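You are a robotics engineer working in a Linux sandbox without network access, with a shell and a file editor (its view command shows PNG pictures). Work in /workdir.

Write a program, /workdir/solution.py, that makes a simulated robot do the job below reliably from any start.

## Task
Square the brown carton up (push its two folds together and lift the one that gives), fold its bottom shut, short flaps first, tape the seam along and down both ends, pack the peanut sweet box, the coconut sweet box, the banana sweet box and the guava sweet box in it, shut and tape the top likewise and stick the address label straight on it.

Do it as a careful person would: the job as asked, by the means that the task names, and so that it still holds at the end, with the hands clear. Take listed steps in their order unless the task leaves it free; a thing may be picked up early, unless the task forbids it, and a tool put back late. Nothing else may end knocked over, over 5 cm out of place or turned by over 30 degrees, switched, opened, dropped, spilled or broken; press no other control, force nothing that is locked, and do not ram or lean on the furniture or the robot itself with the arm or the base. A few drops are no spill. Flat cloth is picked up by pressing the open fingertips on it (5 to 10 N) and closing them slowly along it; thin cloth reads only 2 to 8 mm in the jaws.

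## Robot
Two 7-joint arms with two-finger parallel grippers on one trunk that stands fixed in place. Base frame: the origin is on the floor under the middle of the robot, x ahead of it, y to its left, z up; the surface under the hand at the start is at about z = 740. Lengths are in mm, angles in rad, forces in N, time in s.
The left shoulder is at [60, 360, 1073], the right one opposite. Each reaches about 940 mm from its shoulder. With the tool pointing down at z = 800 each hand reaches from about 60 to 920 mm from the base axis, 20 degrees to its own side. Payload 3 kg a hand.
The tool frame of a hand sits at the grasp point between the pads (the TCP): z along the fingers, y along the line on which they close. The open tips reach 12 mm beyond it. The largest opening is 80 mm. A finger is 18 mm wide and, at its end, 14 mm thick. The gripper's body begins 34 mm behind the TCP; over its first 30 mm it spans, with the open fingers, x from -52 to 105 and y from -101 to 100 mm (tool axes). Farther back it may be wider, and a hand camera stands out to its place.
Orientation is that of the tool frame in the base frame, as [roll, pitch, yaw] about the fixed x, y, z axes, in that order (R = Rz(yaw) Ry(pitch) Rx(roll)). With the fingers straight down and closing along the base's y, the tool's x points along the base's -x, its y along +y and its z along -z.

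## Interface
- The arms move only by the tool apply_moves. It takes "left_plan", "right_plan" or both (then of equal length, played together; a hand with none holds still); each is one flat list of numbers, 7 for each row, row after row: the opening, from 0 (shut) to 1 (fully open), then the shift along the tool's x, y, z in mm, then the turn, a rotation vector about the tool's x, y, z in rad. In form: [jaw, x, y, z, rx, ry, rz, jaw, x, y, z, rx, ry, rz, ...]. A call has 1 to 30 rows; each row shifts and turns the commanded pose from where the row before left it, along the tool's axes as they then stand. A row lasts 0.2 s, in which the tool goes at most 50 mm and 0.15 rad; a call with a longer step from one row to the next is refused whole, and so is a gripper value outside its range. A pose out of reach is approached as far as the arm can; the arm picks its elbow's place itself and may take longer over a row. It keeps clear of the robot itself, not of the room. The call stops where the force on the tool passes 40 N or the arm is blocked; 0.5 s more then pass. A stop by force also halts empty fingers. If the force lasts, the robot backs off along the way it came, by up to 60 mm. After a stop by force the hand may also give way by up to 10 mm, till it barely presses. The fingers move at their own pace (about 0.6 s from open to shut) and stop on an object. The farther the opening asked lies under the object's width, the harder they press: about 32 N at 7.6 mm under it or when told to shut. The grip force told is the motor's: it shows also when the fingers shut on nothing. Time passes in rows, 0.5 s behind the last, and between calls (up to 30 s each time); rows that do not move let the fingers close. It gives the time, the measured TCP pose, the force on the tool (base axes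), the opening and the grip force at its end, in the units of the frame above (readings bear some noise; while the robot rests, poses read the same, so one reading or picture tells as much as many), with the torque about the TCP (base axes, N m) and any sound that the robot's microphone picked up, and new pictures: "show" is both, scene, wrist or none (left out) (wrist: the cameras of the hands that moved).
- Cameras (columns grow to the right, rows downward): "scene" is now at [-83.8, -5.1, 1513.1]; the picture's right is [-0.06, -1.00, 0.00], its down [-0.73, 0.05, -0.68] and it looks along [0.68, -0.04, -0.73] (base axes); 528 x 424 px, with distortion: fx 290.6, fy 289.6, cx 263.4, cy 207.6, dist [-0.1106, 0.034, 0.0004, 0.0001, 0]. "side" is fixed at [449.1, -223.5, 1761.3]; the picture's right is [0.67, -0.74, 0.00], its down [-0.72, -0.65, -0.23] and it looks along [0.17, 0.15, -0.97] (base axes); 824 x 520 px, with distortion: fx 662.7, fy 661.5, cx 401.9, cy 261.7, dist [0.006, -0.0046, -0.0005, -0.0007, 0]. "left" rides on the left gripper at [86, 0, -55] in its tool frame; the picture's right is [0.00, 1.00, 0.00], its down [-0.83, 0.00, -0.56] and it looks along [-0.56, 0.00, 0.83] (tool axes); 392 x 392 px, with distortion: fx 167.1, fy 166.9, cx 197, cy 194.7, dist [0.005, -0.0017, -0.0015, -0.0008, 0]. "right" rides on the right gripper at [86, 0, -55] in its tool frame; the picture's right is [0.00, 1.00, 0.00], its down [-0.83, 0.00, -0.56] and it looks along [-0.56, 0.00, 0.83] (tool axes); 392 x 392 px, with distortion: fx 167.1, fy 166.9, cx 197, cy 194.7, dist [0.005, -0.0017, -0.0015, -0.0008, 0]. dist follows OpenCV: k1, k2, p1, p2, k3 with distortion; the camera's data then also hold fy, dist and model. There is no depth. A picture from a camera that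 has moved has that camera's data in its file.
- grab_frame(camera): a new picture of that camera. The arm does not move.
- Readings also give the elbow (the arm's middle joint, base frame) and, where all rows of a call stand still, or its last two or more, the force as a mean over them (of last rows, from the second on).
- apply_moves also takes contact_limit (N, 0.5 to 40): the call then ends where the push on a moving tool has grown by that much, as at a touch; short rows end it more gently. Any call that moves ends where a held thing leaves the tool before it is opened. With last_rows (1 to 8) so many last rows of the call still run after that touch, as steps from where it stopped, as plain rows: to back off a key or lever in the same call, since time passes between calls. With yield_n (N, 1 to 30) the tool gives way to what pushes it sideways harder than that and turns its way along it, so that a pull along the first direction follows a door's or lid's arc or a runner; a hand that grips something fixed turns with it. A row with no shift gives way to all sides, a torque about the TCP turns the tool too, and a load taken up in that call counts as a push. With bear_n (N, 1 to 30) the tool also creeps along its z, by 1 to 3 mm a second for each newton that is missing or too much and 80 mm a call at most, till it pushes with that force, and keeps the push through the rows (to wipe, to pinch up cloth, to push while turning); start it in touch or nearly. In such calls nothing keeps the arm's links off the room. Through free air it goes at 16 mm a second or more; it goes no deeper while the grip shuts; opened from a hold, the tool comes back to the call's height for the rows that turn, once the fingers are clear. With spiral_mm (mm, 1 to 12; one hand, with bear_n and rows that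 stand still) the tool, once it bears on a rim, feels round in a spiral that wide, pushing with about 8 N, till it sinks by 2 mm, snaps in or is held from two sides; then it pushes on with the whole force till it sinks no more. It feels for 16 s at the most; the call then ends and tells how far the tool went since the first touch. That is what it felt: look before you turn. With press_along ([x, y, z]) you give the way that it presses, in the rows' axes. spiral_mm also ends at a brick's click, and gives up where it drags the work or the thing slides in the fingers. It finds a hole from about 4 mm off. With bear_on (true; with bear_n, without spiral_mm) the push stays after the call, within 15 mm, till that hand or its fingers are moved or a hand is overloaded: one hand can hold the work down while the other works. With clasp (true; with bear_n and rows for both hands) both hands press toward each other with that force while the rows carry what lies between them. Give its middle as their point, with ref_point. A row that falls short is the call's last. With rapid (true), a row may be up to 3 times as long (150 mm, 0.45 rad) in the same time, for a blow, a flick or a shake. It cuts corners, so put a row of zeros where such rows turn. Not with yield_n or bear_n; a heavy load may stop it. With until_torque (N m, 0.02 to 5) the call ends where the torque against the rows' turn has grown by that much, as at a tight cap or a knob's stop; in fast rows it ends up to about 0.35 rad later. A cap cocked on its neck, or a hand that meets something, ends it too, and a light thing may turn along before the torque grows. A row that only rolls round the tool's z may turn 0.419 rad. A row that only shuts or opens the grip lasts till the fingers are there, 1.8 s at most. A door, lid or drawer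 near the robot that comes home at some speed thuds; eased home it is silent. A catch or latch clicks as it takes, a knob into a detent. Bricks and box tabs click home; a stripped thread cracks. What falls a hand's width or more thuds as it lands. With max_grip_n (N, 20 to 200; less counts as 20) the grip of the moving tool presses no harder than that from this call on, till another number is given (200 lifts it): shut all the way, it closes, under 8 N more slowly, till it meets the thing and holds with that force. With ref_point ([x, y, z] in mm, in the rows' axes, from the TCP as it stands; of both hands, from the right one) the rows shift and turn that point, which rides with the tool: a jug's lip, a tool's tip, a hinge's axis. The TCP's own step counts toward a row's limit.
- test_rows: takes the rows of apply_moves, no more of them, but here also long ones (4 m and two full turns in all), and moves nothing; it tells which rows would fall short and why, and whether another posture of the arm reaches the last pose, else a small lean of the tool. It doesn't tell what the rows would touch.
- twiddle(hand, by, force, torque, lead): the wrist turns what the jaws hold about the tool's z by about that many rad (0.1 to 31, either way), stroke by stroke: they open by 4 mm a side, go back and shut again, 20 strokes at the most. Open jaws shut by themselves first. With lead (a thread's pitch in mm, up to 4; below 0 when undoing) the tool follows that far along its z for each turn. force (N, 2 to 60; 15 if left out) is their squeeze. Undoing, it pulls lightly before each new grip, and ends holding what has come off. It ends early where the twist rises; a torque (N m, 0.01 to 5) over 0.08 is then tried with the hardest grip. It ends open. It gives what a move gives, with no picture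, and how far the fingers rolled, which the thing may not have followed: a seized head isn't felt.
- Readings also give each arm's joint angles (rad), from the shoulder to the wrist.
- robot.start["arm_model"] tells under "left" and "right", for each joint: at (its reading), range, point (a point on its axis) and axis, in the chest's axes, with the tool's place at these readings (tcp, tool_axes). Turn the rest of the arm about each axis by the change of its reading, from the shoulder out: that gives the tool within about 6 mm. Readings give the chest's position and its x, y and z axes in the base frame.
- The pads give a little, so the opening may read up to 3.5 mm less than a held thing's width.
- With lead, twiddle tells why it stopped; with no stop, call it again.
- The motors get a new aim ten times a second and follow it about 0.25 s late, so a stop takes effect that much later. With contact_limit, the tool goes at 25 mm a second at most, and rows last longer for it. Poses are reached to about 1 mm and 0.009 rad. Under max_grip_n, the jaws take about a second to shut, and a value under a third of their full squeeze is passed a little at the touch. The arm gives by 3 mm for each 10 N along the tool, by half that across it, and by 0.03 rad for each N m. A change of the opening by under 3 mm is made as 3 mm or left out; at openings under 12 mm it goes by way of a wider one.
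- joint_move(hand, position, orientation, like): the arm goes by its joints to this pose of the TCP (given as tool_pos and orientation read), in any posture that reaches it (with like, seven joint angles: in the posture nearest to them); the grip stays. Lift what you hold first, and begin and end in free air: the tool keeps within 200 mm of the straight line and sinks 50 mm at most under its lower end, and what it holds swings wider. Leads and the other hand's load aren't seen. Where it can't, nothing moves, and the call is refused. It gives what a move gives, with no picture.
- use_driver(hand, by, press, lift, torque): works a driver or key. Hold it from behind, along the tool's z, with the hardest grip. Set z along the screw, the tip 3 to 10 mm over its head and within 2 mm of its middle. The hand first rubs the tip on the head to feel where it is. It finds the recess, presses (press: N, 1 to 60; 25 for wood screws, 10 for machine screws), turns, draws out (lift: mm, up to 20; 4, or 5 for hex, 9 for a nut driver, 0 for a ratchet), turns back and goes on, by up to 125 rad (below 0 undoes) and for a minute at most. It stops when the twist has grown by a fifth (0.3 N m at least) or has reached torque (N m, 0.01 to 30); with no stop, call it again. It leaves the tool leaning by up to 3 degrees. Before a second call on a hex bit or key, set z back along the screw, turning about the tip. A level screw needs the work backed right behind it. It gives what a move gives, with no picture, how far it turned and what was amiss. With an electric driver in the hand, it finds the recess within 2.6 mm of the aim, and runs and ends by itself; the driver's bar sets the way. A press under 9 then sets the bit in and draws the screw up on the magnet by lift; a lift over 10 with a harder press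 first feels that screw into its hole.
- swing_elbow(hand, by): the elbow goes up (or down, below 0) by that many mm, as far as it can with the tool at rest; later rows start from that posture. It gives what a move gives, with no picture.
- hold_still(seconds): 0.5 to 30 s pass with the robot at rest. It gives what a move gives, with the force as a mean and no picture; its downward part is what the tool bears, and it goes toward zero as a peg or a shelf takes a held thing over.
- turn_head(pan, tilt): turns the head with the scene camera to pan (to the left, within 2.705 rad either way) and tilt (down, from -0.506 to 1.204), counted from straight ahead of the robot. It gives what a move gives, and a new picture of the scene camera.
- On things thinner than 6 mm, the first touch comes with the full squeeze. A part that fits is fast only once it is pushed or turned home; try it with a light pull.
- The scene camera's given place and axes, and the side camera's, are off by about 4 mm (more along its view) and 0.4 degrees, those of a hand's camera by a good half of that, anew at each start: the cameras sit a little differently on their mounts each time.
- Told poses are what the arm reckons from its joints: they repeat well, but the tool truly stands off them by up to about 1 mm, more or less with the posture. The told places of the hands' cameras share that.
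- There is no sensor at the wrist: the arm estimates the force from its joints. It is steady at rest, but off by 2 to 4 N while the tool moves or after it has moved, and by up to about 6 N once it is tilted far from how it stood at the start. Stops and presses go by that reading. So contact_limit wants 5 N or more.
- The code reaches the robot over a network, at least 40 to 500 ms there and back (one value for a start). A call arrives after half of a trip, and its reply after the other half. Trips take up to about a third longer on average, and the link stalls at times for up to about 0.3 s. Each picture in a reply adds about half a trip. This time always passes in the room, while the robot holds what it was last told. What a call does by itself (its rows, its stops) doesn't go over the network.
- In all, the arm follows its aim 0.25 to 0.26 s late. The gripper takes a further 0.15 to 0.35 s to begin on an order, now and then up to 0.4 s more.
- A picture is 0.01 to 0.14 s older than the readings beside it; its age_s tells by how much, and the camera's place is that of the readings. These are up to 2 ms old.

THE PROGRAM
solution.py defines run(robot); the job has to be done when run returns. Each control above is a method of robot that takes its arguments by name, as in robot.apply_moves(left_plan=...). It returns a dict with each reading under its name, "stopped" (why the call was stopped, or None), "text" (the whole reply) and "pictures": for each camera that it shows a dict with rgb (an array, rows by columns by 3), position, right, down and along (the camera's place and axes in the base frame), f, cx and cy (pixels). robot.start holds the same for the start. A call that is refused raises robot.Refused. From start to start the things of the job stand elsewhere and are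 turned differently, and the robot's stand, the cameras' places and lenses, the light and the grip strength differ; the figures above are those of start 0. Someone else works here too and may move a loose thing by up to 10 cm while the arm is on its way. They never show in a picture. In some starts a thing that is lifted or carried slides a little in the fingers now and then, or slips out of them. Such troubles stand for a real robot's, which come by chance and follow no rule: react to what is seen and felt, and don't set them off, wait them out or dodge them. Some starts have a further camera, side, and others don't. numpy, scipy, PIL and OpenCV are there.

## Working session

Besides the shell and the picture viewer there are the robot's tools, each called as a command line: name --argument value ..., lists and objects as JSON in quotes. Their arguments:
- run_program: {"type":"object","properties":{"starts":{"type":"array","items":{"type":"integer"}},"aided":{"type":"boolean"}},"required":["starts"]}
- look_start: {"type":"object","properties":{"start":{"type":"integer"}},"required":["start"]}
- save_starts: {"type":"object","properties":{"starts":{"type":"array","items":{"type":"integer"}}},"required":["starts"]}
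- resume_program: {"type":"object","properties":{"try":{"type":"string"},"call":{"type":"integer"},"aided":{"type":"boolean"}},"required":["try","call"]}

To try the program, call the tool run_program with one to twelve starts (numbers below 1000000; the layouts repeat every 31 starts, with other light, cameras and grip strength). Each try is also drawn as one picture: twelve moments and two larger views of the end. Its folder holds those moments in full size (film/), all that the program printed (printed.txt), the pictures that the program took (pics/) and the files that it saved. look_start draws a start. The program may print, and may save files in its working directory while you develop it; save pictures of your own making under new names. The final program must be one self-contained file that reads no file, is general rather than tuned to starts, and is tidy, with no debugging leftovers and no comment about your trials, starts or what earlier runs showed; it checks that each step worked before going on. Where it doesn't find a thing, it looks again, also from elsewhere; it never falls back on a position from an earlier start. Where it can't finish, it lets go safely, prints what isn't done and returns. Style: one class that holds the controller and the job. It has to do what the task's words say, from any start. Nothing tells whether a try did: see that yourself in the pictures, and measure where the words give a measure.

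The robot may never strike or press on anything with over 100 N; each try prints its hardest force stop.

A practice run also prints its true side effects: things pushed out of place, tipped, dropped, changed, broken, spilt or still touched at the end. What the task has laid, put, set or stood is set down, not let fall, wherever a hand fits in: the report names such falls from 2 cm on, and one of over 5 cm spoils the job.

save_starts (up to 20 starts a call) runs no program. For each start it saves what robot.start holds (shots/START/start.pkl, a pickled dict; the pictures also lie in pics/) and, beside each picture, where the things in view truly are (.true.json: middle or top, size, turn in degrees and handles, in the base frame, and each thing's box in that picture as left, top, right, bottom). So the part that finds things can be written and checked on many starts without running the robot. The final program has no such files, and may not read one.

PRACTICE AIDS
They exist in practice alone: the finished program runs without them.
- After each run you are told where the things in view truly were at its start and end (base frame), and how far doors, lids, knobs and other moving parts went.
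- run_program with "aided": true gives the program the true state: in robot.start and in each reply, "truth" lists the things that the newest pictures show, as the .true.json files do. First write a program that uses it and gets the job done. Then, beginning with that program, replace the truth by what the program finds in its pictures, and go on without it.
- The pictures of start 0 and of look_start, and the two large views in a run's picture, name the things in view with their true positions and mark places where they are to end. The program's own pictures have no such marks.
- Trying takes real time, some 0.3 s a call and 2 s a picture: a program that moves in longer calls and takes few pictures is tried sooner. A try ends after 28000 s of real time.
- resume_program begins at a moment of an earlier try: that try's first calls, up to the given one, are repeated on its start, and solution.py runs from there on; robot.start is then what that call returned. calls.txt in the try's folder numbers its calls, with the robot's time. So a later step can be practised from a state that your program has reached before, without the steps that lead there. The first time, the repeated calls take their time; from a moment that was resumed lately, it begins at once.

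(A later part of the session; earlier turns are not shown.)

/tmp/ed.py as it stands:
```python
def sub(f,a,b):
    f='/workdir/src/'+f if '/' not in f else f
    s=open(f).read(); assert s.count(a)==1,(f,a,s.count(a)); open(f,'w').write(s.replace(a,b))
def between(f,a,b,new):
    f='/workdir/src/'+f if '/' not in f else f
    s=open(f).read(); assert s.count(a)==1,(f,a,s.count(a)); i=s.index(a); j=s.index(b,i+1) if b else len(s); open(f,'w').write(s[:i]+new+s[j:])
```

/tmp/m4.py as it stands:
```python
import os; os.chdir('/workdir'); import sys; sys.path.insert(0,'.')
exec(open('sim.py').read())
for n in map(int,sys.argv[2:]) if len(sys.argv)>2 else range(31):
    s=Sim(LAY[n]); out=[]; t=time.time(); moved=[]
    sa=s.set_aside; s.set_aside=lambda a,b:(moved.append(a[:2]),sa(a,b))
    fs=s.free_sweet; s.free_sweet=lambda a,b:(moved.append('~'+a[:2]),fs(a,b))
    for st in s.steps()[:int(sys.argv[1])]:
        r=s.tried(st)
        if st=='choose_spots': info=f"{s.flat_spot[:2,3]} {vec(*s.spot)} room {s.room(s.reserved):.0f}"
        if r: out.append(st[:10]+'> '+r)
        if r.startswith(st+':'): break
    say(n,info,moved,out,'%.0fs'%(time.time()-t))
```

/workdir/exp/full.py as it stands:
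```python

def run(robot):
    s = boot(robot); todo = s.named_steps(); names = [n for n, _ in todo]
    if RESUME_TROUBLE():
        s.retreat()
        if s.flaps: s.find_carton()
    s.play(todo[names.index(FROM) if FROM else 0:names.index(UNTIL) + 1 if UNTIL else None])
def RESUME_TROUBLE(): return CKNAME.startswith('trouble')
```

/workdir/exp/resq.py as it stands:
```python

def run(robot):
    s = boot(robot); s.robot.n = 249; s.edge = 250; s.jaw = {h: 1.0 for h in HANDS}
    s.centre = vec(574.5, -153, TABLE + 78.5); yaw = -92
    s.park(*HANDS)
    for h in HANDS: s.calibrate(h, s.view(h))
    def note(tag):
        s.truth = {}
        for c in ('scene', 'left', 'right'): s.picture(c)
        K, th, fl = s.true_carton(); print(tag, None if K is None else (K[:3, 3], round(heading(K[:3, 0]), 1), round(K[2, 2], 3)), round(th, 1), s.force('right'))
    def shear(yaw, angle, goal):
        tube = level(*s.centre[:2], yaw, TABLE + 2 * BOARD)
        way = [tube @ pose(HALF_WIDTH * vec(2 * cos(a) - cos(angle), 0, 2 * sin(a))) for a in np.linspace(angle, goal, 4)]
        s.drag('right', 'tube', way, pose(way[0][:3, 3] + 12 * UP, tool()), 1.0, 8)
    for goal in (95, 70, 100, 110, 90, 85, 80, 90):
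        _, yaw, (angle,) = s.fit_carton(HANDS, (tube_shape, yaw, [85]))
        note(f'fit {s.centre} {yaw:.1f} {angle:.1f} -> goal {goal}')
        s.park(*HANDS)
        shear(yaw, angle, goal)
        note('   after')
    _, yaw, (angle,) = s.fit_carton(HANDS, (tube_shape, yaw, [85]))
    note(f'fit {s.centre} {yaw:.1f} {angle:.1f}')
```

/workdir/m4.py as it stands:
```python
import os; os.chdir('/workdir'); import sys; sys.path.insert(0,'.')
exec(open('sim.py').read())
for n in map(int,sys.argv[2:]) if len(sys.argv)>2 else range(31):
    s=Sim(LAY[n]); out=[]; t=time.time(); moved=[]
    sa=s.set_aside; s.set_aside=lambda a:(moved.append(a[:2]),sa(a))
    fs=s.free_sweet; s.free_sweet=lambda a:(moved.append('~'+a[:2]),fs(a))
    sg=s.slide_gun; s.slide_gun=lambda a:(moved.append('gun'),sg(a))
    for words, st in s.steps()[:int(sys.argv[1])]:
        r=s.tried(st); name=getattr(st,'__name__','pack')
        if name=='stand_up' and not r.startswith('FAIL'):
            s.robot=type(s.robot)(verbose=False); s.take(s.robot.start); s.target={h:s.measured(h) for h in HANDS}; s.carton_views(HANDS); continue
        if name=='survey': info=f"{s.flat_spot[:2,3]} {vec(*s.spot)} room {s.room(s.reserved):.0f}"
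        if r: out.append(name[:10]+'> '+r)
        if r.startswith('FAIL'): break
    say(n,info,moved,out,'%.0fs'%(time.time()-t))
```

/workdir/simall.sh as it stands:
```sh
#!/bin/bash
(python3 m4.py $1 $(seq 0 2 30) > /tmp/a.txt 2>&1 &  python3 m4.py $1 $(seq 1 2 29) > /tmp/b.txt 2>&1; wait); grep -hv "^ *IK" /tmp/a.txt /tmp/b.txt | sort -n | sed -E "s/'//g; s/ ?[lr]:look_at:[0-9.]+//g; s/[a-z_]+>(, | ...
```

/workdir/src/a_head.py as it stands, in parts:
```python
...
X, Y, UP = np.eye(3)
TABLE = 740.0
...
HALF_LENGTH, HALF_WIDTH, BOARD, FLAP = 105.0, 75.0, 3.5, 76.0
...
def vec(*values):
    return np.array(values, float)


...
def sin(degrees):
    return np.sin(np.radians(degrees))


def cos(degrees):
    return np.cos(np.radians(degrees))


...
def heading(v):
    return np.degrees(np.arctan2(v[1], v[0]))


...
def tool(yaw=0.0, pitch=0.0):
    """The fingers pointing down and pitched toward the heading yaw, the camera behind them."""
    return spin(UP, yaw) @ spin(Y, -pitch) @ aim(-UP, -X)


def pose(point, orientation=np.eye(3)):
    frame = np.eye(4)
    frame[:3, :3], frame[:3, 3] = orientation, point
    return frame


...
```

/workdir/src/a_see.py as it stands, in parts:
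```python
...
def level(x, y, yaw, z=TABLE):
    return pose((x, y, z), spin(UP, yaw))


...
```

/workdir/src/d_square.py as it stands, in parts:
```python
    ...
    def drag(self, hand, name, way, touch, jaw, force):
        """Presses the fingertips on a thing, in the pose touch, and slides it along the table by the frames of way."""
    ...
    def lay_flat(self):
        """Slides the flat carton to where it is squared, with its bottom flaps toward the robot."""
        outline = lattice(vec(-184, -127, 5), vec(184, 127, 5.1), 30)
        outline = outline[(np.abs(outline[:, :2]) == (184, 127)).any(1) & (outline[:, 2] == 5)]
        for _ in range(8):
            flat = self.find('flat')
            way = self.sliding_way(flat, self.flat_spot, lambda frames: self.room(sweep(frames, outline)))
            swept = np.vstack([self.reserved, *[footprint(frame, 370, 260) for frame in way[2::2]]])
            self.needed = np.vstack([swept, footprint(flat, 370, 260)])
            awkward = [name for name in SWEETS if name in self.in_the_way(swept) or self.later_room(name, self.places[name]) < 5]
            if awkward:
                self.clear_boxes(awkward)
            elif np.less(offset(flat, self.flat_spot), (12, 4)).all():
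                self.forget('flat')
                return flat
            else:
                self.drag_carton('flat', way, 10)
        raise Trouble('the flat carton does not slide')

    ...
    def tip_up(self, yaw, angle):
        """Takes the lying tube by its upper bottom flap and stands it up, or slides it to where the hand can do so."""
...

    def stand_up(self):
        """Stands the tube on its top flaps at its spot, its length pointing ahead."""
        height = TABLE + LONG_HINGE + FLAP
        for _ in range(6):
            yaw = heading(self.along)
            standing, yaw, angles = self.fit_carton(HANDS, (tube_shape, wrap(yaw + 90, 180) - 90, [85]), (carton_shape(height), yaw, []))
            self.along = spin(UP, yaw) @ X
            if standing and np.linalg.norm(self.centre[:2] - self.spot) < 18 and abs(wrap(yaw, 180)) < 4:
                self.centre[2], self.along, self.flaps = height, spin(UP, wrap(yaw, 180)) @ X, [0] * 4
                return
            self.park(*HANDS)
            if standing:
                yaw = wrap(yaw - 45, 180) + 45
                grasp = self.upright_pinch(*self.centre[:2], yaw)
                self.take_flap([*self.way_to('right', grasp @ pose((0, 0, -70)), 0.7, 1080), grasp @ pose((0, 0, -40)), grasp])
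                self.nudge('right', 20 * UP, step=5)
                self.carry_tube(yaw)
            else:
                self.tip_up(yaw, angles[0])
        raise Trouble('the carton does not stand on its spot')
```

```bash
cd /workdir && cat src/g_pack.py src/f_late.py src/h_label.py
```

```text
    # ---------------------------------------------------------------- the sweet boxes

    def grasp(self, name, box, pitches, things=None):
        """The best way to take a box by its long sides with the hand at one of these pitches."""
        length, width, height = SWEETS[name]
        found = []
        for yaw, pitch, play in product(wrist_yaw('left', heading(box[:3, 0]) + vec(0, 180)), pitches, (22, 14)):
            along, jaw = np.sign(pitch) * (10 - length / 2) if abs(pitch) > 20 else -7, (width + play) / 80
            frame = pose(box[:3, 3] + spin(UP, yaw) @ vec(along, 0, height / 2 + 1), tool(yaw, pitch))
            room = min(self.clearance(shift(frame, rise * UP), jaw, [name], things)[0] for rise in (0, 20, 45, 70, 100, 140))
            room = min(room, slack('left', frame) + 3, 190 + yaw, 95 - yaw)
            merit = min(room, 12) + play / 10 - abs(yaw + 60) / 100 - abs(pitch) / 10
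            found.append((merit, SimpleNamespace(room=room, frame=frame, jaw=jaw, pitch=pitch)))
        return max(found, key=first)[1]

    def later_room(self, name, box):
        """The clearance with which a box at this place can be taken once the open carton stands at its spot."""
        gone = ('flat', *list(SWEETS)[:list(SWEETS).index(name)])
        things = {other: thing for other, thing in self.things.items() if other not in gone}
        return self.grasp(name, box, [PACKING_PITCH[name]], {**parts_of('carton', level(*self.spot, 0)), **things}).room

    def free_sweet(self, name):
        top = place(self.places[name], SWEETS[name][2] / 2 * UP)
        self.pull_clear('left', name, top, lambda box: self.grasp(name, box, ASIDE_PITCHES).room)

    def take_sweet(self, name, pitches, make_room):
        """Picks a box up with the left hand and gives the hand's pitch."""
        for _ in range(4):
            grasp = self.grasp(name, self.find(name), pitches)
            if grasp.room >= 5:
                break
            make_room(name)
        else:
            raise Trouble(f'the {name} sweet box cannot be picked up')
        self.move(left=self.way_to('left', shift(grasp.frame, 70 * UP), grasp.jaw), spare=[name])
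        self.confirm(name, 'left')
        self.move(left=grasp.frame, step=8, spare=[name], contact_limit=TOUCH)
        self.confirm(name, 'left')
        if abs(self.grip('left', 0, max_grip_n=20, spare=[name]) + 1 - SWEETS[name][1]) > 4:
            raise Trouble(f'the {name} sweet box is not between the fingers')
        self.forget(name)
        self.put_down['left'] = partial(self.set_down, name, self.places[name], grasp)
        self.nudge('left', 110 * UP)
        return grasp.pitch

    def set_down(self, name, box, grasp):
        """Sets the held box on the table."""
        self.move(left=self.way_to('left', shift(grasp.frame, 60 * UP), height=1000 if 'carton' in self.things else 880), spare=PARTS['carton'])
        self.move(left=grasp.frame, step=8)
        self.put_down.pop('left', None)
        self.grip('left', grasp.jaw)
        self.nudge('left', 80 * UP)
        self.note_place(name, box)

    def free_place(self, name, pitch):
        """The nearest place that the carton does not need and from which a box can easily be taken again."""
        now = self.places[name]
        places = [level(x, y, yaw, now[2, 3]) for x in np.arange(self.edge + 60, 850, 25)
                  for y in np.arange(-150, self.left_edge - 65, 25) for yaw in (0, -45, -90, -135)]
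        places = [frame for frame in places if box_distance(self.needed, frame, SWEETS[name]) > 25]
        places.sort(key=lambda frame: np.linalg.norm(frame[:3, 3] - now[:3, 3]))
        for gap in (36, 24, 14):
            for frame in places:
                if self.room_for(name, frame) > gap and min(self.grasp(name, frame, [pitch]).room, self.later_room(name, frame)) > gap / 2:
                    return frame
        raise Trouble(f'there is no free place for the {name} sweet box')

    def set_aside(self, name):
        pitch = self.take_sweet(name, ASIDE_PITCHES, self.free_sweet)
        goal = self.free_place(name, pitch)
        self.set_down(name, goal, self.grasp(name, goal, [pitch]))

    def clear_boxes(self, names):
        """Sets the boxes aside that are in the carton's way or would be hard to take later, the one that is easiest to take first."""
        self.park('right')
        while names:
            name = max(names, key=lambda name: self.grasp(name, self.places[name], ASIDE_PITCHES).room)
            names.remove(name)
            self.set_aside(name)
        self.park('left')

    def put_sweet(self, name, end, base):
        """Lowers the held box into the far (end 1) or near (end -1) half of the carton, onto the height base."""
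        width, height = SWEETS[name][1:]
        tilted = PACKING_PITCH[name] < 0
        orientation = tool(heading(end * self.along), 6 if tilted else 0)

        def at(out, z):
            return pose(vec(*(self.centre + end * out * self.along)[:2], z), orientation)

        out, low = (55, TABLE + 61) if tilted else (45, base + height - 4)
        self.move(left=self.way_to('left', at(40, 990)))
        self.move(left=[at(40, 930), at(40, 862), at(out, 838)], step=12, spare=PARTS['carton'])
        self.move(left=at(out, low), step=5, spare=PARTS['carton'])
        self.put_down.pop('left')
        self.grip('left', (width + 12) / 80, spare=PARTS['carton'])
        self.move(left=[at(out, 838), at(40, 862)], step=15, spare=PARTS['carton'])
        self.move(left=at(40, 1020), spare=PARTS['carton'])

    def lies_inside(self, name, end, base):
        """Tells, looking in from above at the half where it belongs, whether a box lies in the carton."""
        view = self.look_at('left', vec(*(self.centre + end * 45 * self.along)[:2], base), 300)
        shape = box_shape((*SWEETS[name][:2], 0), base + SWEETS[name][2])
        starts = [(*self.centre[:2] + (x, y), heading(self.along)) for x in range(-60, 61, 20) for y in (-30, 0, 30)]
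        found, _ = fit([view], [name], shape, starts, (6, 6, 6))
        share = agreement([view], [colour(view, name) * view.seen], shape(*found))
        return share > 0.2 and box_distance(vec(*found[:2], TABLE + 50), *self.things['carton']) < -10

    def pack(self, name):
        """Adds a box to one of two piles. The lower ones are held tilted, so that they reach down to the floor."""
        index = list(SWEETS).index(name)
        end, base = (-1) ** index, TABLE + 2 * BOARD + (list(SWEETS.values())[index - 2][2] if index > 1 else 0)
        self.things.update(self.carton_parts())
        self.needed = footprint(self.things['carton'][0], 260, 300)
        if name in self.things or not self.lies_inside(name, end, base):
            self.take_sweet(name, [PACKING_PITCH[name]], self.set_aside)
            self.find_carton('right')
            self.things.update(self.carton_parts())
            self.put_sweet(name, end, base)
            if not self.lies_inside(name, end, base):
                raise Trouble(f'the {name} sweet box is not seen in the carton')
        self.forget('carton')
        if self.loose == [name]:
            self.park('left')
            self.find_carton()
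        self.loose.remove(name)

    # ---------------------------------------------------------------- turning over

    @staticmethod
    def palm(hand, base, quarter, angle, away, clear):
        """The pose in which a hand clasps the carton over base by its long wall, at angle into its first or second quarter turn.

        The fingertips only hold on card while they are nearly square to it.
        """
        start, lean, along, up = ((180, -10, -77, 40), (270, 15, -67, 56))[quarter]
        inward = -SIDE[hand] * Y
        outline = vec(*[(x, 0, z) for x in (-HALF_LENGTH - BOARD, HALF_LENGTH + BOARD) for z in (-LID, LONG_HINGE + FLAP)])
        orientation = spin(Y, start + angle) @ aim(cos(lean) * inward - sin(lean) * UP, UP)
        middle = (clear - (outline @ spin(Y, start + angle).T)[:, 2].min()) * UP
        point = middle + spin(Y, angle) @ (along, 0, up) - inward * (HALF_WIDTH + BOARD + away)
        return base @ pose(point - orientation @ vec(9 * np.sign(lean), 0, 12), orientation)

    def tip_over(self, quarter):
        """Clasps the carton, tips it away from the robot by a quarter turn and sets it straight on its spot."""
        start, goal, press = vec(*self.centre[:2], heading(self.along)), vec(*self.spot, 0), (-5, -8)[quarter]

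        def at(hand, angle, away, clear):
            return self.palm(hand, level(*start + (goal - start) * angle / 90), quarter, angle, away, clear)

        def both(*stages, **options):
            self.move(**{hand: [at(hand, *stage) for stage in stages] for hand in HANDS}, **options)

        self.move(**{hand: (at(hand, 0, 30, 70), 0.44) for hand in HANDS})
        both((0, 14, 20), (0, 10, 0))
        both((0, press, 0), step=3)
        if (self.force('left') - self.force('right'))[1] / 2 < 6:
            raise Trouble('the carton is not between the hands')
        both(*[(angle, press, 10) for angle in range(0, 91, 10)], step=15, turn=5)
        self.centre[:2], self.along, self.flaps = self.spot, X, None
        self.quarters.remove(quarter)
        room = min(self.clearance(at(hand, 90, away, 0), 0.44)[0] for hand in HANDS for away in (press, 12))
        rest = np.clip(8 - room, 0, 10)
        both((90, press, rest), (90, 4, rest), step=3)
        both((90, 12, rest), (90, 14, 25), (90, 30, 70))

    def turn_over(self):
        while self.quarters:
            self.tip_over(self.quarters[0])
        self.park(*HANDS)
        self.centre[2] = TABLE + LID
        self.check_carton([0] * 4)

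    # ---------------------------------------------------------------- the label

    def slide_carton(self, goal):
        """Slides the shut carton with the right hand."""
        self.park('left')
        self.drag_carton('carton', [level(*at, heading(self.along), self.centre[2]) for at in np.linspace(self.centre[:2], goal, 6)], LID)
        self.centre = vec(*goal, self.centre[2])
        self.find_carton('right')

    @staticmethod
    def label_hold(tips, ahead, pitch, swing):
        """The pose of a hand that holds the label's end at tips, pitched down toward ahead and swung in the plane of its pads."""
        orientation = aim(cos(pitch) * ahead - sin(pitch) * UP, np.cross(UP, ahead)) @ spin(Y, swing)
        return pose(tips - 12 * orientation[:, 2], orientation)

    def label_way(self):
        """The poses before, at and after the pinch of the label, and the hand's swing; the carton is slid out of their way."""
        def free(x, y, margin):
            frame = level(x, y, heading(self.along), self.centre[2])
            return min(box_distance(swept, frame, SHUT), self.room(place(frame, lattice(*corners(SHUT)[[0, -1]]))), x - self.edge - 45) > margin

        for _ in range(4):
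            label = self.find('label')
            hold = partial(self.label_hold, place(label, (17 - LABEL[0] / 2, 0, 11)), label[:3, 0], 35)
            swing = max((0, -10, -20, -30), key=lambda swing: min(slack('left', hold(swing)), 20))
            way = [shift(hold(swing), by) for by in (-30 * label[:3, 0], 0, -90 * hold(0)[:3, 2])]
            swept = sweep(way, self.hand_points)
            if free(*self.centre[:2], 6):
                return way, swing
            goals = (self.centre[:2] + distance * vec(cos(angle), sin(angle)) for distance in range(10, 220, 10) for angle in range(270, 89, -30))
            self.slide_carton(next((goal for goal in goals if free(*goal, 16)), self.centre[:2] - (0, 60)))
            self.park('right')
        raise Trouble('there is no room to take the label')

    def take_label(self):
        """Pinches the end of the label that stands over the feeder's edge and draws it off; gives the hand's swing."""
        (before, pinch, after), swing = self.label_way()
        del self.things['label']
        self.move(left=self.way_to('left', shift(before, 10 * UP), 0.6, 950))
        self.confirm('label', 'left', play=15)
        self.move(left=[before, pinch], step=5, spare=['feeder'], contact_limit=TOUCH)
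        self.confirm('label', 'left', play=20)
        if not 0.05 < self.grip('left', 0, max_grip_n=200) < 1.5:
            raise Trouble('the label is not between the fingers')
        self.move(left=after, step=5, spare=['feeder'])
        self.nudge('left', 130 * UP)
        return swing

    def lay_label(self):
        """Lays the label beside the seam, free end first."""
        swing = self.take_label()
        if np.linalg.norm(self.centre[:2] - self.spot) > 45:
            self.slide_carton(self.spot)
        else:
            self.find_carton('right')

        def at(angle, back=0):
            tips = self.centre + 38 * np.cross(UP, self.along) + (44 - back - 87 * cos(angle)) * self.along + (LID + 87 * sin(angle)) * UP
            return self.label_hold(tips, self.along, 38, swing)

        self.move(left=[shift(at(45), 80 * UP), shift(at(45), 15 * UP)])
        self.move(left=[at(angle) for angle in (45, 35, 25, 15, 11)], step=4)
        self.grip('left', 0.12)
        self.move(left=shift(at(11, 30), 8 * UP), step=3)
        self.nudge('left', 100 * UP)
        self.find_stuck_label()

    def find_stuck_label(self):
        """The frame of the label on the carton."""
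        top = self.centre + LID * UP
        starts = [(*top[:2] + (x, y), heading(self.along)) for x in (-30, 0, 30) for y in (0, 38)]
        (x, y, yaw), match = fit([self.look_at('left', top, 260)], ['white'], box_shape((*LABEL, 0), top[2]), starts, (6, 6, 4))
        if match < 0.3:
            raise Trouble('the label is not seen on the carton')
        return level(x, y, yaw, top[2])

    def press_label(self):
        """Dabs the label on from end to end."""
        self.find_carton()
        self.park('right')
        label = self.find_stuck_label()
        dabs = [touching(tool(heading(label[:3, 0]), 5), place(label, (along, 0, 0)), UP, 24) for along in (40, 20, 0, -20, -40)]
        self.move(left=[(shift(dabs[0], 70 * UP), 0.3), shift(dabs[0], 12 * UP)])
        for dab in dabs:
            self.move(left=[shift(dab, 8 * UP), shift(dab, -5 * UP), None, None, shift(dab, 8 * UP)], step=4)
        skew = wrap(heading(self.find_stuck_label()[:3, 0]) - heading(self.along), 180)
        self.park('left')
        if abs(skew) > 8:
            print(f'The label sits askew by {abs(skew):.0f} degrees.')
```

```bash
cd /workdir && python3 - <<'EOF'
exec(open('/tmp/ed.py').read())
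f='src/d_square.py'
sub(f,'''    def stand_up(self):
''','''    def shear_tube(self, yaw, angle):
        """Presses on the lying tube, whose short walls lean at angle, and pushes its top back to a little past square."""
        floor = level(*self.centre[:2], yaw, TABLE + 2 * BOARD)
        way = [floor @ pose(HALF_WIDTH * vec(2 * cos(a) - cos(angle), 0, 2 * sin(a))) for a in np.linspace(angle, 90 + (90 - angle) / 4, 4)]
        self.drag('right', 'tube', way, pose(way[0][:3, 3] + 12 * UP, tool()), 1.0, 8)

    def stand_up(self):
''')
sub(f,'''        for _ in range(6):
            yaw = heading(self.along)
''','''        for _ in range(8):
            yaw = heading(self.along)
''')
sub(f,'''            else:
                self.tip_up(yaw, angles[0])
''','''            elif 83 < angles[0] < 101:
                self.tip_up(yaw, angles[0])
            else:
                self.shear_tube(yaw, angles[0])
''')
EOF
cat src/e_flaps.py
```

```text
    # ---------------------------------------------------------------- the flaps

    def spread_flaps(self):
        """Bends both long flaps outward so that the hands can dip between them."""
        across = np.cross(UP, self.along)

        def push(hand, angle):
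            outward = SIDE[hand] * across
            point, _ = on_flap(self.centre + HALF_WIDTH * outward + LONG_HINGE * UP, outward, angle, 56)
            orientation = aim(-cos(25) * UP - sin(25) * outward, outward)
            return pose(point - orientation @ vec(9, 0, 12), orientation)

        self.move(**{h: [(shift(push(h, -20), 70 * UP), 0.6), push(h, -20)] for h in HANDS})
        self.move(**{h: [push(h, angle) for angle in range(-10, 81, 10)] for h in HANDS}, step=6)
        self.wait(3)
        self.move(**{h: [push(h, 60), push(h, 40), shift(push(h, 30), 120 * UP)] for h in HANDS}, step=20)
        self.check_carton([-42, -42, 0, 0])

    def fold_short_flaps(self):
        """Bends both short flaps in, past level. The hands pass beside each other if the arms would meet."""
        outward, across = {'left': -self.along, 'right': self.along}, np.cross(UP, self.along)

        def push(hand, angle, back=0, apart=0):
            hinge = self.centre + (HALF_LENGTH + BOARD / 2) * outward[hand] + SHORT_HINGE * UP
            point, normal = on_flap(hinge, -outward[hand], angle, np.interp(angle, [0, 55, 85], [62, 55, 42]))
            point += np.interp(angle, [30, 75], [0, apart]) * SIDE[hand] * across
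            lean = 30 if hand == 'left' else np.interp(angle, [0, 20, 80], [2, 8, 15])
            return touching(tool(heading(-outward[hand]), lean), point + back * normal, normal)

        def folding(apart):
            return {h: [push(h, angle, 0, apart) for angle in range(0, 106, 15)] for h in HANDS}

        aside = -130 * across + 50 * UP
        self.move(right=pose(self.centre + (60, -200, 250), tool(90)))
        self.move(**{h: [(shift(push(h, 0, 20), 90 * UP if h == 'left' else aside), 0.0), push(h, 0, 20)] for h in HANDS})
        self.move(**{h: push(h, 0, 6) for h in HANDS}, step=15)
        apart = next((apart for apart in (0, 8, 16) if self.reachable(**folding(apart))), 24)
        self.move(**folding(apart), step=6)
        self.wait(12)
        self.move(**{h: [push(h, 80, 0, apart), push(h, 60, 0, apart), push(h, 45, 10, apart), shift(push(h, 45, 10, apart), 70 * UP)]
                     for h in HANDS}, step=20)
        self.move(left=shift(self.target['left'], 200 * Y), right=pose(self.centre + (30, -200, 250), tool(90)))
        self.check_carton([*self.flaps[:2], 63, 63])

    def fold_long_flaps(self):
        """The right hand keeps the short flaps down until the left long flap lies over them."""
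        across = np.cross(UP, self.along)

        def push(hand, angle, back=0):
            outward = SIDE[hand] * across
            hinge = self.centre + (HALF_WIDTH + BOARD / 2) * outward + LONG_HINGE * UP
            point, normal = on_flap(hinge, -outward, angle, np.interp(angle, [0, 25, 50, 80], [66, 64, 58, 50]))
            return touching(tool(heading(-outward), 35), point + back * normal, normal, 48)

        def fold(hand, back):
            ready = shift(push(hand, -60), back * SIDE[hand] * across)
            self.move(**{hand: [(shift(ready, 90 * UP), 0.6), ready]})
            self.move(**{hand: [push(hand, angle) for angle in range(-60, 51, 10)]}, step=6)

        holder = pose(self.centre - 44 * across + (SHORT_HINGE - 2) * UP, tool(heading(across)))
        self.move(right=[(shift(holder, 150 * UP), 1.0), shift(holder, 70 * UP)])
        self.move(right=holder, step=8)
        fold('left', 22)
        self.move(right=shift(holder, 140 * UP))
        fold('right', 42)
        self.move(**{h: [push(h, angle) for angle in (60, 70, 80, 92)] for h in HANDS}, step=5)
        self.wait(8)
        self.move(**{h: [push(h, 70), push(h, 50), push(h, 35), shift(push(h, 35), 80 * UP)] for h in HANDS}, step=15)
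        self.check_carton([53, 53, 90, 90])

    def hold_seam(self):
        """The left hand presses both long flaps shut near the robot's end of the seam."""
        hold = touching(tool(heading(self.along), 10), self.centre - 65 * self.along + LID * UP, UP, 80)
        self.move(left=[(shift(hold, 130 * UP), 1.0), shift(hold, 70 * UP)])
        rest = self.force('left')[2]
        self.move(left=shift(hold, 8 * UP), step=8)
        self.grip('left', 0.3)
        self.move(left=shift(hold, -7 * UP), step=3)
        if self.force('left')[2] - rest < 4:
            raise Trouble('the flaps are not under the fingers')

    # ---------------------------------------------------------------- the tape gun

    def grip_gun(self, in_gun):
        grasp = self.places['gun'] @ in_gun
        self.move(right=self.way_to('right', shift(grasp, 45 * UP), 0.6))
        self.confirm('gun', 'right')
        self.move(right=grasp, step=10, spare=PARTS['gun'], contact_limit=TOUCH)
        self.confirm('gun', 'right', play=15)
        self.forget('gun')
        if not 19 < self.grip('right', 0, max_grip_n=200) < 26:
            raise Trouble('the handle of the tape gun is not between the fingers')

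    def release_gun(self, gun):
        self.grip('right', 0.6)
        self.nudge('right', 60 * UP)
        self.note_place('gun', gun)

    def gun_room(self, frames, ends):
        """How far the gun stays from the other things on its way; it may come as near to each as it lies in the frames ends."""
        passing, resting = (sweep(some, outline_of('gun', 40)) for some in (frames, ends))
        return min(box_distance(passing, *box) + max(0, 6 - box_distance(resting, *box))
                   for name, box in self.things.items() if name not in PARTS['gun'])

    def slide_gun(self, goal):
        """Slides the lying gun toward goal by its handle; where no hand fits there, first pulls it clear by its roll."""
        gun = self.places['gun']
        grips = [pose((x, *GUN_GRIP[1:]), tool(yaw, pitch)) for x in (GUN_GRIP[0], -110) for yaw, pitch in ((0, 0), (0, 15), (180, 0))]

        def hand_room(frames, grip):
            return self.room(sweep(frames, place(grip, self.hand_points[::4])), PARTS['gun'])

        def room(frames, grip):
            return min(hand_room(frames, grip), self.gun_room(frames, [gun, goal]))

        def grasp_room(frame, grip):
            return min(hand_room([frame, shift(frame, 80 * UP), shift(frame, 160 * UP)], grip), slack('right', frame @ grip) + 30)

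        usable = [grip for grip in grips if grasp_room(gun, grip) > 5]
        for grip in usable:
            way = self.sliding_way(gun, goal, partial(room, grip=grip))
            if room(way, grip) > 3 and self.reachable(right=self.way_to('right', gun @ grip) + [frame @ grip for frame in way[1:]]):
                self.grip_gun(grip)
                self.move(right=[frame @ grip for frame in way[1:]], step=10, turn=4)
                return self.release_gun(goal)

        def better(frame):
            nearer = offset(gun, goal)[0] - offset(frame, goal)[0] - 15 if usable else np.inf
            return min(nearer, max(grasp_room(frame, grip) for grip in grips) - 20)

        self.pull_clear('right', 'gun', place(gun, HUB), better)

    @staticmethod
    def edge_grasps(gun):
        """The poses in which a hand can pinch the gun that rests on an edge: by its roll, or by its roller if that is uppermost."""
        roll, yaw = place(gun, (*HUB[:2], 0)), heading(gun[:3, 0])
        over_roll = [pose((*roll[:2], TABLE + 98), tool(yaw + turn)) for turn in (0, 180)]
        if gun[2, 1] > 0:
            return [turn_about(frame, roll, gun[:3, 2], pitch) for pitch in (0, 20, -20, 40, -40) for frame in over_roll]
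        return over_roll[:1] + [pose(place(gun, ROLLER), tool(yaw + turn, pitch)) for pitch in (0, 20) for turn in (0, 180)]

    def topple_gun(self):
        """Pinches the gun that rests on an edge, slides it to where there is room and tips it onto its plate."""
        views = [self.look_at('right', place(self.places['gun'], (0, 0, aside))) for aside in (-120, 120)]
        self.blank(views, {'carton', *SWEETS})
        _, gun = max((self.fit_on_edge(views, rest, [numbers_of(self.places['gun'])]) for rest in GUN_ON_EDGE), key=first)
        self.note_place('gun', gun)
        pivot = vec(*place(gun, (*HUB[:2], -29))[:2], TABLE)

        def tipped(frame, angle, by):
            return shift(turn_about(frame, pivot, np.cross(gun[:3, 2], UP), angle), by)

        def free(*frames):
            return all(min(self.clearance(frame, 1, PARTS['gun'])[0], slack('right', frame)) > 8 for frame in frames)

        grasps = [grasp for grasp in self.edge_grasps(gun) if free(grasp, grasp @ pose((0, 0, -70)))]
        for distance, direction, grasp in product(range(0, 400, 20), range(0, 360, 20), grasps):
            by = distance * spin(UP, direction) @ X
            way = [tipped(grasp, angle, by) for angle in (0, 15, 30, 45)]
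            away, lying = way[-1] @ pose((0, 0, -80)), tipped(gun, 90, by)
            approach = [*self.way_to('right', grasp @ pose((0, 0, -70)), 1.0), grasp]
            if (self.room_for('gun', lying) > 30 and self.gun_room([shift(gun, stage) for stage in np.linspace(0, by, 12)], [gun]) > 3
                    and free(shift(grasp, by / 2), *way, away) and self.reachable(right=[*approach, *way, away])):
                break
        else:
            raise Trouble('there is no room to lay the tape gun down')
        self.move(right=approach[:-1])
        self.move(right=grasp, step=8, spare=PARTS['gun'], contact_limit=TOUCH)
        self.forget('gun')
        if not 44 < self.grip('right', 0, max_grip_n=30) < 66:
            raise Trouble('the tape gun is not between the fingers')
        self.move(right=way, step=10, turn=3)
        self.grip('right', 1)
        self.move(right=away, step=6)
        self.note_place('gun', lying)

    def bring_gun(self, goal, play):
        """Sees to it that the gun lies at goal, within this distance and angle, wherever it has come to rest."""
        self.things['carton'] = (level(*self.centre[:2], heading(self.along)), (225, 165, 2 * (self.centre[2] + LID + 60 - TABLE)))
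        try:
            for attempt in range(7):
                gun = self.find('gun')
                if np.less(offset(gun, goal), play).all():
                    return self.find_carton() if attempt else None
                if gun[2, 2] < 0.5:
                    self.topple_gun()
                else:
                    self.slide_gun(goal)
            raise Trouble('the tape gun does not slide')
        finally:
            self.forget('carton')

    def fetch_gun(self):
        """Makes sure that the gun lies about at its place, and near enough to be taken."""
        self.in_gun = pose(GUN_GRIP, tool(0, np.interp(self.centre[0], [535, 565], [-20, -10])))
        self.bring_gun(self.gun_home, (120, 40))
        gun = self.places['gun']
        missing = 25 - slack('right', gun @ self.in_gun)
        if missing > 0:
            self.bring_gun(shift(gun, (1.2 * missing + 12) * unit((shoulder('right') - gun[:3, 3]) * (1, 1, 0))), (8, 10))
        self.park('right')

    def return_gun(self, play):
        self.bring_gun(self.gun_home, play)
        self.park('right')

    def gun_way(self):
        """Stands the gun up beside the carton. Its nose stays on the table, or it would droop in the fingers."""
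        upright = gun_frame(vec(max(600, self.edge + 50), min(self.centre[1] - 230, -470), 0), -UP, -X)
        rim = ROLLER + vec(*[(ROLLER_RADIUS * cos(a), ROLLER_RADIUS * sin(a), z) for a in range(0, 360, 15) for z in (-29, 27)])
        gun, way = self.places['gun'], []
        for part in np.linspace(0, 1, 10):
            orientation = gun[:3, :3] @ cv2.Rodrigues(part * turn_between(gun, upright))[0]
            roller = (1 - part) * place(gun, ROLLER) + part * place(upright, ROLLER)
            frame = pose(roller - orientation @ ROLLER, orientation)
            rise = TABLE + np.interp(part, [0, 0.1, 0.7, 1], [0, 0.5, 1.5, 8]) - place(frame, rim)[:, 2].min()
            way.append(shift(frame, rise * UP) @ self.in_gun)
        return way

    def take_gun(self):
        """Stands the gun up, sets its roller on the table to learn how far it stands out of the fingers, and lifts it."""
        self.grip_gun(self.in_gun)
        way = self.gun_way()
        self.put_down['right'] = self.put_gun_down
        self.move(right=way[1:], step=20, turn=4)
        self.in_gun = shift(self.in_gun, (way[-1][2, 3] - 8 - self.press('right', 7, 24)) * X)
        self.nudge('right', 48 * UP)
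        if self.gun_has_slid():
            raise Trouble('the tape gun has slid in the fingers')

    def gun_has_slid(self):
        """Looks at the handle between the fingers; if it has slid or turned there, notes how it is held now."""
        view, hand, handle = self.view('right'), self.measured('right'), lattice(*corners(*HANDLE)[[0, -1]], 6)

        def held(out, droop, twist):
            return pose(self.in_gun[:3, 3] + out * UP, spin(Y, droop) @ spin(UP, twist) @ self.in_gun[:3, :3])

        def shape(*change):
            points = place(hand @ np.linalg.inv(held(*change)), handle)
            depths = project(view, points)[1]
            return [points[depths > min(16, np.median(depths))]]

        change, match = fit([view], ['handle'], shape, [(0, 0, 0), (12, 8, 0)], (3, 3, 3))
        slid = match > 0.5 and 6 < np.abs(change).max() < 40
        if slid:
            self.in_gun = held(*change)
        return slid

    def put_gun_down(self):
        """Lifts the gun over the carton if need be, brings it down beside it and lays it back."""
        self.gun_has_slid()
        way = self.gun_way()[::-1]
        now, stand = (place(frame @ np.linalg.inv(self.in_gun), ROLLER) for frame in (self.target['right'], way[0]))
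        beside = vec(stand[0], self.centre[1] - 145, self.centre[2] + LID + 30)
        if now[1] > beside[1]:
            self.nudge('right', max(0, beside[2] - now[2]) * UP, step=20)
            self.move(right=shift(way[0], beside - stand))
        self.move(right=shift(way[0], 25 * UP))
        self.move(right=way, step=20, turn=4)
        self.put_down.pop('right', None)
        self.release_gun(self.places['gun'])
        self.park('right')

    def run_tape(self):
        """Rolls the tape up the far end, along the seam toward the robot and down the near end; tells whether it was heard to run on all three.

        The roller is aimed a few mm inside the card, and less so at the two edges, where it would jam. At the near end
        the gun is tilted as far as the arm allows, so that the push does not twist it in the fingers.
        """
        across, end, wall = np.cross(UP, self.along), HALF_LENGTH + BOARD, HALF_LENGTH + BOARD + 3 - self.bite

        def at(along, up, tilt):
            roller = self.centre + along * self.along + (LID + up) * UP
            return gun_frame(roller, -sin(tilt) * self.along - cos(tilt) * UP, sin(tilt) * UP - cos(tilt) * self.along) @ self.in_gun

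        def roll(*stages, step=5):
            before = self.heard.count('rip')
            self.move(right=[at(*stage) for stage in stages], step=step)
            return self.heard.count('rip') - before

        self.move(right=[shift(at(end + 35, -47, -8), -140 * across), at(end + 35, -47, -8), at(end + 25, -47, -8)], step=25)
        self.heard.clear()
        far = roll((end + 14, -47, -8), (wall, -44, -8), step=3) + roll((wall, 3, -8))
        roll((end + 2, 10, -8), (end - 2, 12, -8), step=3)
        top = roll((end - 12, 9.5, -8), (end - 22, 7.5, -8), (45, 7.5 - self.bite / 2, -8))
        side = touching(tool(heading(-across), 30), self.centre + 58 * across + LID * UP, UP, 80)
        lifted = shift(self.target['left'], 40 * UP)
        self.move(left=[lifted, shift(lifted, 120 * across), (shift(side, 40 * across + 40 * UP), 1.0), shift(side, 8 * UP)])
        self.move(left=shift(side, -9 * UP), step=3)
        top += roll((-30, 7 - self.bite / 2, -18), (-end, 6, -45))
        away = [at(-end - 24, 10, -42), at(-end + 15, 70, -25)]

        def possible(tilt):
            tail = place(at(-end - 24, -40, tilt) @ np.linalg.inv(self.in_gun), corners(*HANDLE)[:4])
            return (np.linalg.norm((tail - shoulder('right'))[:, :2], axis=1).min() > SHOULDER
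                    and self.reachable(right=[at(-end - 16, 0, tilt), at(-end - 24, -40, tilt), *away]))

        tilt = next(filter(possible, (-66, -62, -58, -54)), -50)
        roll((-end - 12, 6, -50), (-end - 16, -1, tilt), step=3)
        for inside in (-2, 0.5, 3):
            roll((-end - 14, -9, tilt), step=3)
            whole = 'snap' not in self.heard
            near = roll((inside - wall, -16, tilt), step=3) + roll((inside - wall, -40, tilt))
            if near or 'snap' in self.heard:
                break
        roll((-end - 22, -40, tilt))
        self.move(right=away, left=[shift(side, 40 * UP), shift(side, 150 * across + 100 * UP)], step=25)
        return whole and far > 0 and top > 6 and near > 0

    def tape(self):
        """Tapes the seam. Once the strip lies, a mishap with the gun is left to the next step."""
        self.fetch_gun()
        self.hold_seam()
        self.take_gun()
        laid, slid = self.run_tape(), self.gun_has_slid()
        self.flaps = [90] * 4
        try:
            self.park('left')
            self.put_gun_down()
        except Trouble:
            self.retreat()
        if slid:
            raise Trouble('the tape gun has slid in the fingers')
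        if not laid:
            self.bite = min(self.bite + 2, 3)
            raise Trouble('the tape does not come off the gun')
        self.check_carton([90] * 4)
```

```bash
cd /workdir && ./mk exp/full.py && (./simall.sh 22 2>&1 | grep -E "FAIL|Error" | head) ; ./mk exp/full.py; cat rep.sh
```

```text
#!/bin/bash
# rep.sh RUN : brief report of a batch
for d in /workdir/runs/$1_*; do echo "== ${d##*/} $(grep -h '^spots' $d/out.txt | cut -c1-60) $(grep -h '  tape' $d/out.txt | tr -d '\n') $(tail -1 $d/out.txt | grep -o -E 'DONE|FAILED.*')"; grep -h -E "TROUBLE|REFUSED" $d/out.txt | sed 's/stopped in row/row/; s/the force on the tool passed its limit/force/' | cut -c1-150 | head -${2:-4}; done
```

run_program --starts '[365,396,367,371,377,358,359,360,361,362,363,364]' --aided false

```text
start 365: the program ran to its end; ended at 1816 s after 1103 calls; force stops 0; side effects: coconut sweet box was let fall 2 cm into its place; picture: runs/122_start365/film.png
truly, at the start (base frame, mm): brown carton middle [411.0, -177.0, 742.0], turned 20.0 degrees; peanut sweet box middle [352.0, 32.0, 759.0], turned -167.0 degrees; brown carton inside top [426.0, -219.0, 818.0], turned 20.0 degrees; coconut sweet box middle [306.0, 219.0, 757.0], turned -173.0 degrees; banana sweet box middle [416.0, 143.0, 755.0], turned 15.0 degrees; guava sweet box middle [424.0, 241.0, 758.0], turned -140.0 degrees; address label middle [624.0, 111.0, 815.0], turned -83.0 degrees; brown carton back bottom flap middle [582.0, -209.0, 751.0], turned to 0.0 degrees (shut 90.0, open 0.0); label feeder middle [657.0, 115.0, 777.0], turned -83.0 degrees; brown carton back wall middle [551.0, -125.0, 751.0], turned to 178.0 degrees (shut 90.0, open 0.0); brown carton front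 bottom flap middle [441.0, -260.0, 742.0], turned to 0.0 degrees (shut 90.0, open 0.0); brown carton left bottom flap middle [411.0, -267.0, 748.0], turned to 0.0 degrees (shut 90.0, open 0.0); brown carton left wall middle [382.0, -187.0, 748.0], turned to 2.0 degrees (shut 90.0, open 0.0); brown carton back top flap middle [521.0, -42.0, 751.0], turned to 0.0 degrees (shut 90.0, open 0.0); brown carton front top flap middle [380.0, -93.0, 742.0], turned to 0.0 degrees (shut 90.0, open 0.0); leaflet middle [851.0, -180.0, 873.0], turned -90.0 degrees
truly, at the end (base frame, mm): brown carton middle [503.0, -86.0, 792.0], turned 0.0 degrees; peanut sweet box middle [557.0, -161.0, 766.0], turned 179.0 degrees; brown carton inside top [504.0, -162.0, 748.0], turned 0.0 degrees; coconut sweet box middle [456.0, -168.0, 764.0], turned -3.0 degrees; banana sweet box middle [557.0, -162.0, 800.0], turned 1.0 degrees; guava sweet box middle [456.0, -164.0, 799.0], turned -180.0 degrees; address label middle [494.0, -122.0, 845.0], turned -89.0 degrees; red tape gun middle [495.0, -486.0, 769.0], turned 26.0 degrees; brown carton back top flap middle [505.0, -201.0, 843.0], turned to 90.2 degrees (shut 90.0, open 0.0); brown carton back wall middle [505.0, -239.0, 792.0], turned to 90.3 degrees (shut 90.0, open 0.0); brown carton left top flap middle [435.0, -163.0, 839.0], turned to 89.9 degrees (shut 90.0, open 0.0); label feeder middle [657.0, 115.0, 777.0], turned -83.0 degrees; brown carton right top flap middle [573.0, -162.0, 839.0], turned to 90.0 degrees (shut 90.0, open 0.0); brown carton left wall middle [397.0, -163.0, 792.0], turned to 89.7 degrees (shut 90.0, open 0.0)
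truly, parts that move: brown carton back bottom flap turns from 90 (shut) to 0 (open) degrees: 0 at the start, -77.1 to 90.3 on the way, 90 at the end; brown carton back wall turns from 90 (shut) to 0 (open) degrees: 178 at the start, 45 to 178 on the way, 90.3 at the end; brown carton front bottom flap turns from 90 (shut) to 0 (open) degrees: 0 at the start, -76.7 to 90.3 on the way, 90 at the end; brown carton left bottom flap turns from 90 (shut) to 0 (open) degrees: 0 at the start, 0 to 104.3 on the way, 89.7 at the end; brown carton left wall turns from 90 (shut) to 0 (open) degrees: 2 at the start, 2 to 135 on the way, 89.7 at the end; brown carton back top flap turns from 90 (shut) to 0 (open) degrees: 0 at the start, -77.4 to 90.3 on the way, 90.2 at the end; brown carton front top flap turns from 90 (shut) to 0 (open) degrees: 0 at the start, -76 to 90.3 on the way, 90.3 at the end; brown carton left top flap turns from 90 (shut) to 0 (open) degrees: 0 at the start, 0 to 103.8 on the way, 89.9 at the end
[tape #425 tape:1434 the tape does not come off the gun] [tape #553 tape:1434 the tape does not come off the gun] DONE

start 396: the program ran to its end; ended at 1545 s after 884 calls; force stops 0; side effects: peanut sweet box was let fall 2 cm into its place; coconut sweet box was let fall 3 cm into its place; picture: runs/122_start396/film.png
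truly, at the start (base frame, mm): peanut sweet box middle [352.0, 32.0, 759.0], turned -167.0 degrees; brown carton inside top [426.0, -219.0, 818.0], turned 20.0 degrees; coconut sweet box middle [306.0, 219.0, 757.0], turned -173.0 degrees; banana sweet box middle [416.0, 143.0, 755.0], turned 15.0 degrees; guava sweet box middle [424.0, 241.0, 758.0], turned -140.0 degrees; address label middle [624.0, 111.0, 815.0], turned -83.0 degrees; label feeder middle [657.0, 115.0, 777.0], turned -83.0 degrees; red tape gun middle [485.0, -483.0, 769.0], turned 24.0 degrees; brown carton back bottom flap middle [582.0, -209.0, 751.0], turned to 0.0 degrees (shut 90.0, open 0.0); brown carton front bottom flap middle [441.0, -260.0, 742.0], turned to 0.0 degrees (shut 90.0, open 0.0); brown carton left bottom flap middle [411.0, -267.0, 748.0], turned to 0.0 degrees (shut 90.0, open 0.0); brown carton back wall middle [551.0, -125.0, 751.0], turned to 178.0 degrees (shut 90.0, open 0.0); brown carton left wall middle [382.0, -187.0, 748.0], turned to 2.0 degrees (shut 90.0, open 0.0); brown carton back top flap middle [521.0, -42.0, 751.0], turned to 0.0 degrees (shut 90.0, open 0.0); brown carton left top flap middle [353.0, -107.0, 748.0], turned to 0.0 degrees (shut 90.0, open 0.0); leaflet middle [851.0, -180.0, 873.0], turned -90.0 degrees
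truly, at the end (base frame, mm): brown carton middle [507.0, -100.0, 792.0], turned 0.0 degrees; peanut sweet box middle [563.0, -183.0, 766.0], turned 178.0 degrees; brown carton inside top [507.0, -177.0, 748.0], turned 0.0 degrees; coconut sweet box middle [458.0, -183.0, 764.0], turned -2.0 degrees; banana sweet box middle [565.0, -181.0, 800.0], turned -1.0 degrees; guava sweet box middle [458.0, -179.0, 799.0], turned 180.0 degrees; address label middle [496.0, -140.0, 845.0], turned -89.0 degrees; red tape gun middle [487.0, -486.0, 769.0], turned 24.0 degrees; brown carton back top flap middle [507.0, -216.0, 843.0], turned to 90.2 degrees (shut 90.0, open 0.0); brown carton back wall middle [507.0, -254.0, 792.0], turned to 90.1 degrees (shut 90.0, open 0.0); brown carton left top flap middle [438.0, -177.0, 839.0], turned to 89.9 degrees (shut 90.0, open 0.0); label feeder middle [657.0, 116.0, 777.0], turned -83.0 degrees; brown carton right top flap middle [576.0, -177.0, 839.0], turned to 89.9 degrees (shut 90.0, open 0.0); brown carton left wall middle [400.0, -177.0, 792.0], turned to 89.9 degrees (shut 90.0, open 0.0); brown carton front top flap middle [507.0, -138.0, 843.0], turned to 90.3 degrees (shut 90.0, open 0.0); brown carton back bottom flap middle [507.0, -216.0, 742.0], turned to 90.0 degrees (shut 90.0, open 0.0)
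truly, parts that move: brown carton back bottom flap turns from 90 (shut) to 0 (open) degrees: 0 at the start, -77.3 to 90.3 on the way, 90 at the end; brown carton front bottom flap turns from 90 (shut) to 0 (open) degrees: 0 at the start, -77.2 to 90.3 on the way, 90 at the end; brown carton left bottom flap turns from 90 (shut) to 0 (open) degrees: 0 at the start, 0 to 105.3 on the way, 89.7 at the end; brown carton back wall turns from 90 (shut) to 0 (open) degrees: 178 at the start, 45 to 178 on the way, 90.1 at the end; brown carton left wall turns from 90 (shut) to 0 (open) degrees: 2 at the start, 2 to 135 on the way, 89.9 at the end; brown carton back top flap turns from 90 (shut) to 0 (open) degrees: 0 at the start, -76.6 to 90.3 on the way, 90.2 at the end; brown carton left top flap turns from 90 (shut) to 0 (open) degrees: 0 at the start, 0 to 103.4 on the way, 89.9 at the end; brown carton front top flap turns from 90 (shut) to 0 (open) degrees: 0 at the start, -77 to 90.3 on the way, 90.3 at the end
[tape2 #771 put_gun_down:1367 stopped in row 6 (right hand): the held thing left the tool] DONE

start 367: the program ran to its end; ended at 1492 s after 1035 calls; force stops 0; side effects: none; picture: runs/122_start367/film.png
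truly, at the start (base frame, mm): brown carton middle [409.0, -249.0, 742.0], turned -101.0 degrees; peanut sweet box middle [334.0, 4.0, 759.0], turned 135.0 degrees; brown carton inside top [365.0, -241.0, 818.0], turned -101.0 degrees; coconut sweet box middle [362.0, 251.0, 757.0], turned 3.0 degrees; banana sweet box middle [500.0, -29.0, 755.0], turned -153.0 degrees; guava sweet box middle [402.0, 109.0, 758.0], turned 1.0 degrees; address label middle [634.0, -29.0, 815.0], turned -72.0 degrees; brown carton back top flap middle [469.0, -413.0, 751.0], turned to 0.0 degrees (shut 90.0, open 0.0); brown carton front top flap middle [496.0, -265.0, 742.0], turned to 0.0 degrees (shut 90.0, open 0.0); brown carton left top flap middle [498.0, -235.0, 748.0], turned to 0.0 degrees (shut 90.0, open 0.0); brown carton back wall middle [381.0, -396.0, 751.0], turned to 178.0 degrees (shut 90.0, open 0.0); label feeder middle [665.0, -18.0, 777.0], turned -72.0 degrees; leaflet middle [842.0, -332.0, 873.0], turned -89.0 degrees; red tape gun middle [542.0, -594.0, 769.0], turned -1.0 degrees; brown carton left wall middle [415.0, -219.0, 748.0], turned to 2.0 degrees (shut 90.0, open 0.0); brown carton back bottom flap middle [294.0, -380.0, 751.0], turned to 0.0 degrees (shut 90.0, open 0.0)
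truly, at the end (base frame, mm): brown carton middle [501.0, -146.0, 792.0], turned 2.0 degrees; peanut sweet box middle [560.0, -227.0, 766.0], turned 180.0 degrees; brown carton inside top [503.0, -223.0, 748.0], turned 2.0 degrees; coconut sweet box middle [454.0, -232.0, 764.0], turned -180.0 degrees; banana sweet box middle [558.0, -226.0, 800.0], turned -179.0 degrees; guava sweet box middle [454.0, -227.0, 799.0], turned -179.0 degrees; address label middle [496.0, -186.0, 845.0], turned -89.0 degrees; red tape gun middle [544.0, -600.0, 769.0], turned -2.0 degrees; brown carton back top flap middle [505.0, -261.0, 843.0], turned to 90.2 degrees (shut 90.0, open 0.0); brown carton back wall middle [506.0, -300.0, 792.0], turned to 90.2 degrees (shut 90.0, open 0.0); brown carton left top flap middle [435.0, -225.0, 839.0], turned to 89.9 degrees (shut 90.0, open 0.0); brown carton right top flap middle [572.0, -221.0, 839.0], turned to 89.9 degrees (shut 90.0, open 0.0); brown carton left wall middle [397.0, -226.0, 792.0], turned to 89.8 degrees (shut 90.0, open 0.0); brown carton front top flap middle [502.0, -184.0, 843.0], turned to 90.3 degrees (shut 90.0, open 0.0); brown carton back bottom flap middle [505.0, -261.0, 742.0], turned to 90.0 degrees (shut 90.0, open 0.0); brown carton left bottom flap middle [435.0, -225.0, 745.0], turned to 89.7 degrees (shut 90.0, open 0.0)
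truly, parts that move: brown carton back top flap turns from 90 (shut) to 0 (open) degrees: 0 at the start, -82 to 90.3 on the way, 90.2 at the end; brown carton front top flap turns from 90 (shut) to 0 (open) degrees: 0 at the start, -75.8 to 90.3 on the way, 90.3 at the end; brown carton left top flap turns from 90 (shut) to 0 (open) degrees: 0 at the start, 0 to 104.5 on the way, 89.9 at the end; brown carton back wall turns from 90 (shut) to 0 (open) degrees: 178 at the start, 45 to 178 on the way, 90.2 at the end; brown carton left wall turns from 90 (shut) to 0 (open) degrees: 2 at the start, 2 to 135 on the way, 89.8 at the end; brown carton back bottom flap turns from 90 (shut) to 0 (open) degrees: 0 at the start, -79.4 to 90.3 on the way, 90 at the end; brown carton right top flap turns from 90 (shut) to 0 (open) degrees: -0 at the start, -0 to 104.4 on the way, 89.9 at the end; brown carton front bottom flap turns from 90 (shut) to 0 (open) degrees: 0 at the start, -77.8 to 90.3 on the way, 90 at the end
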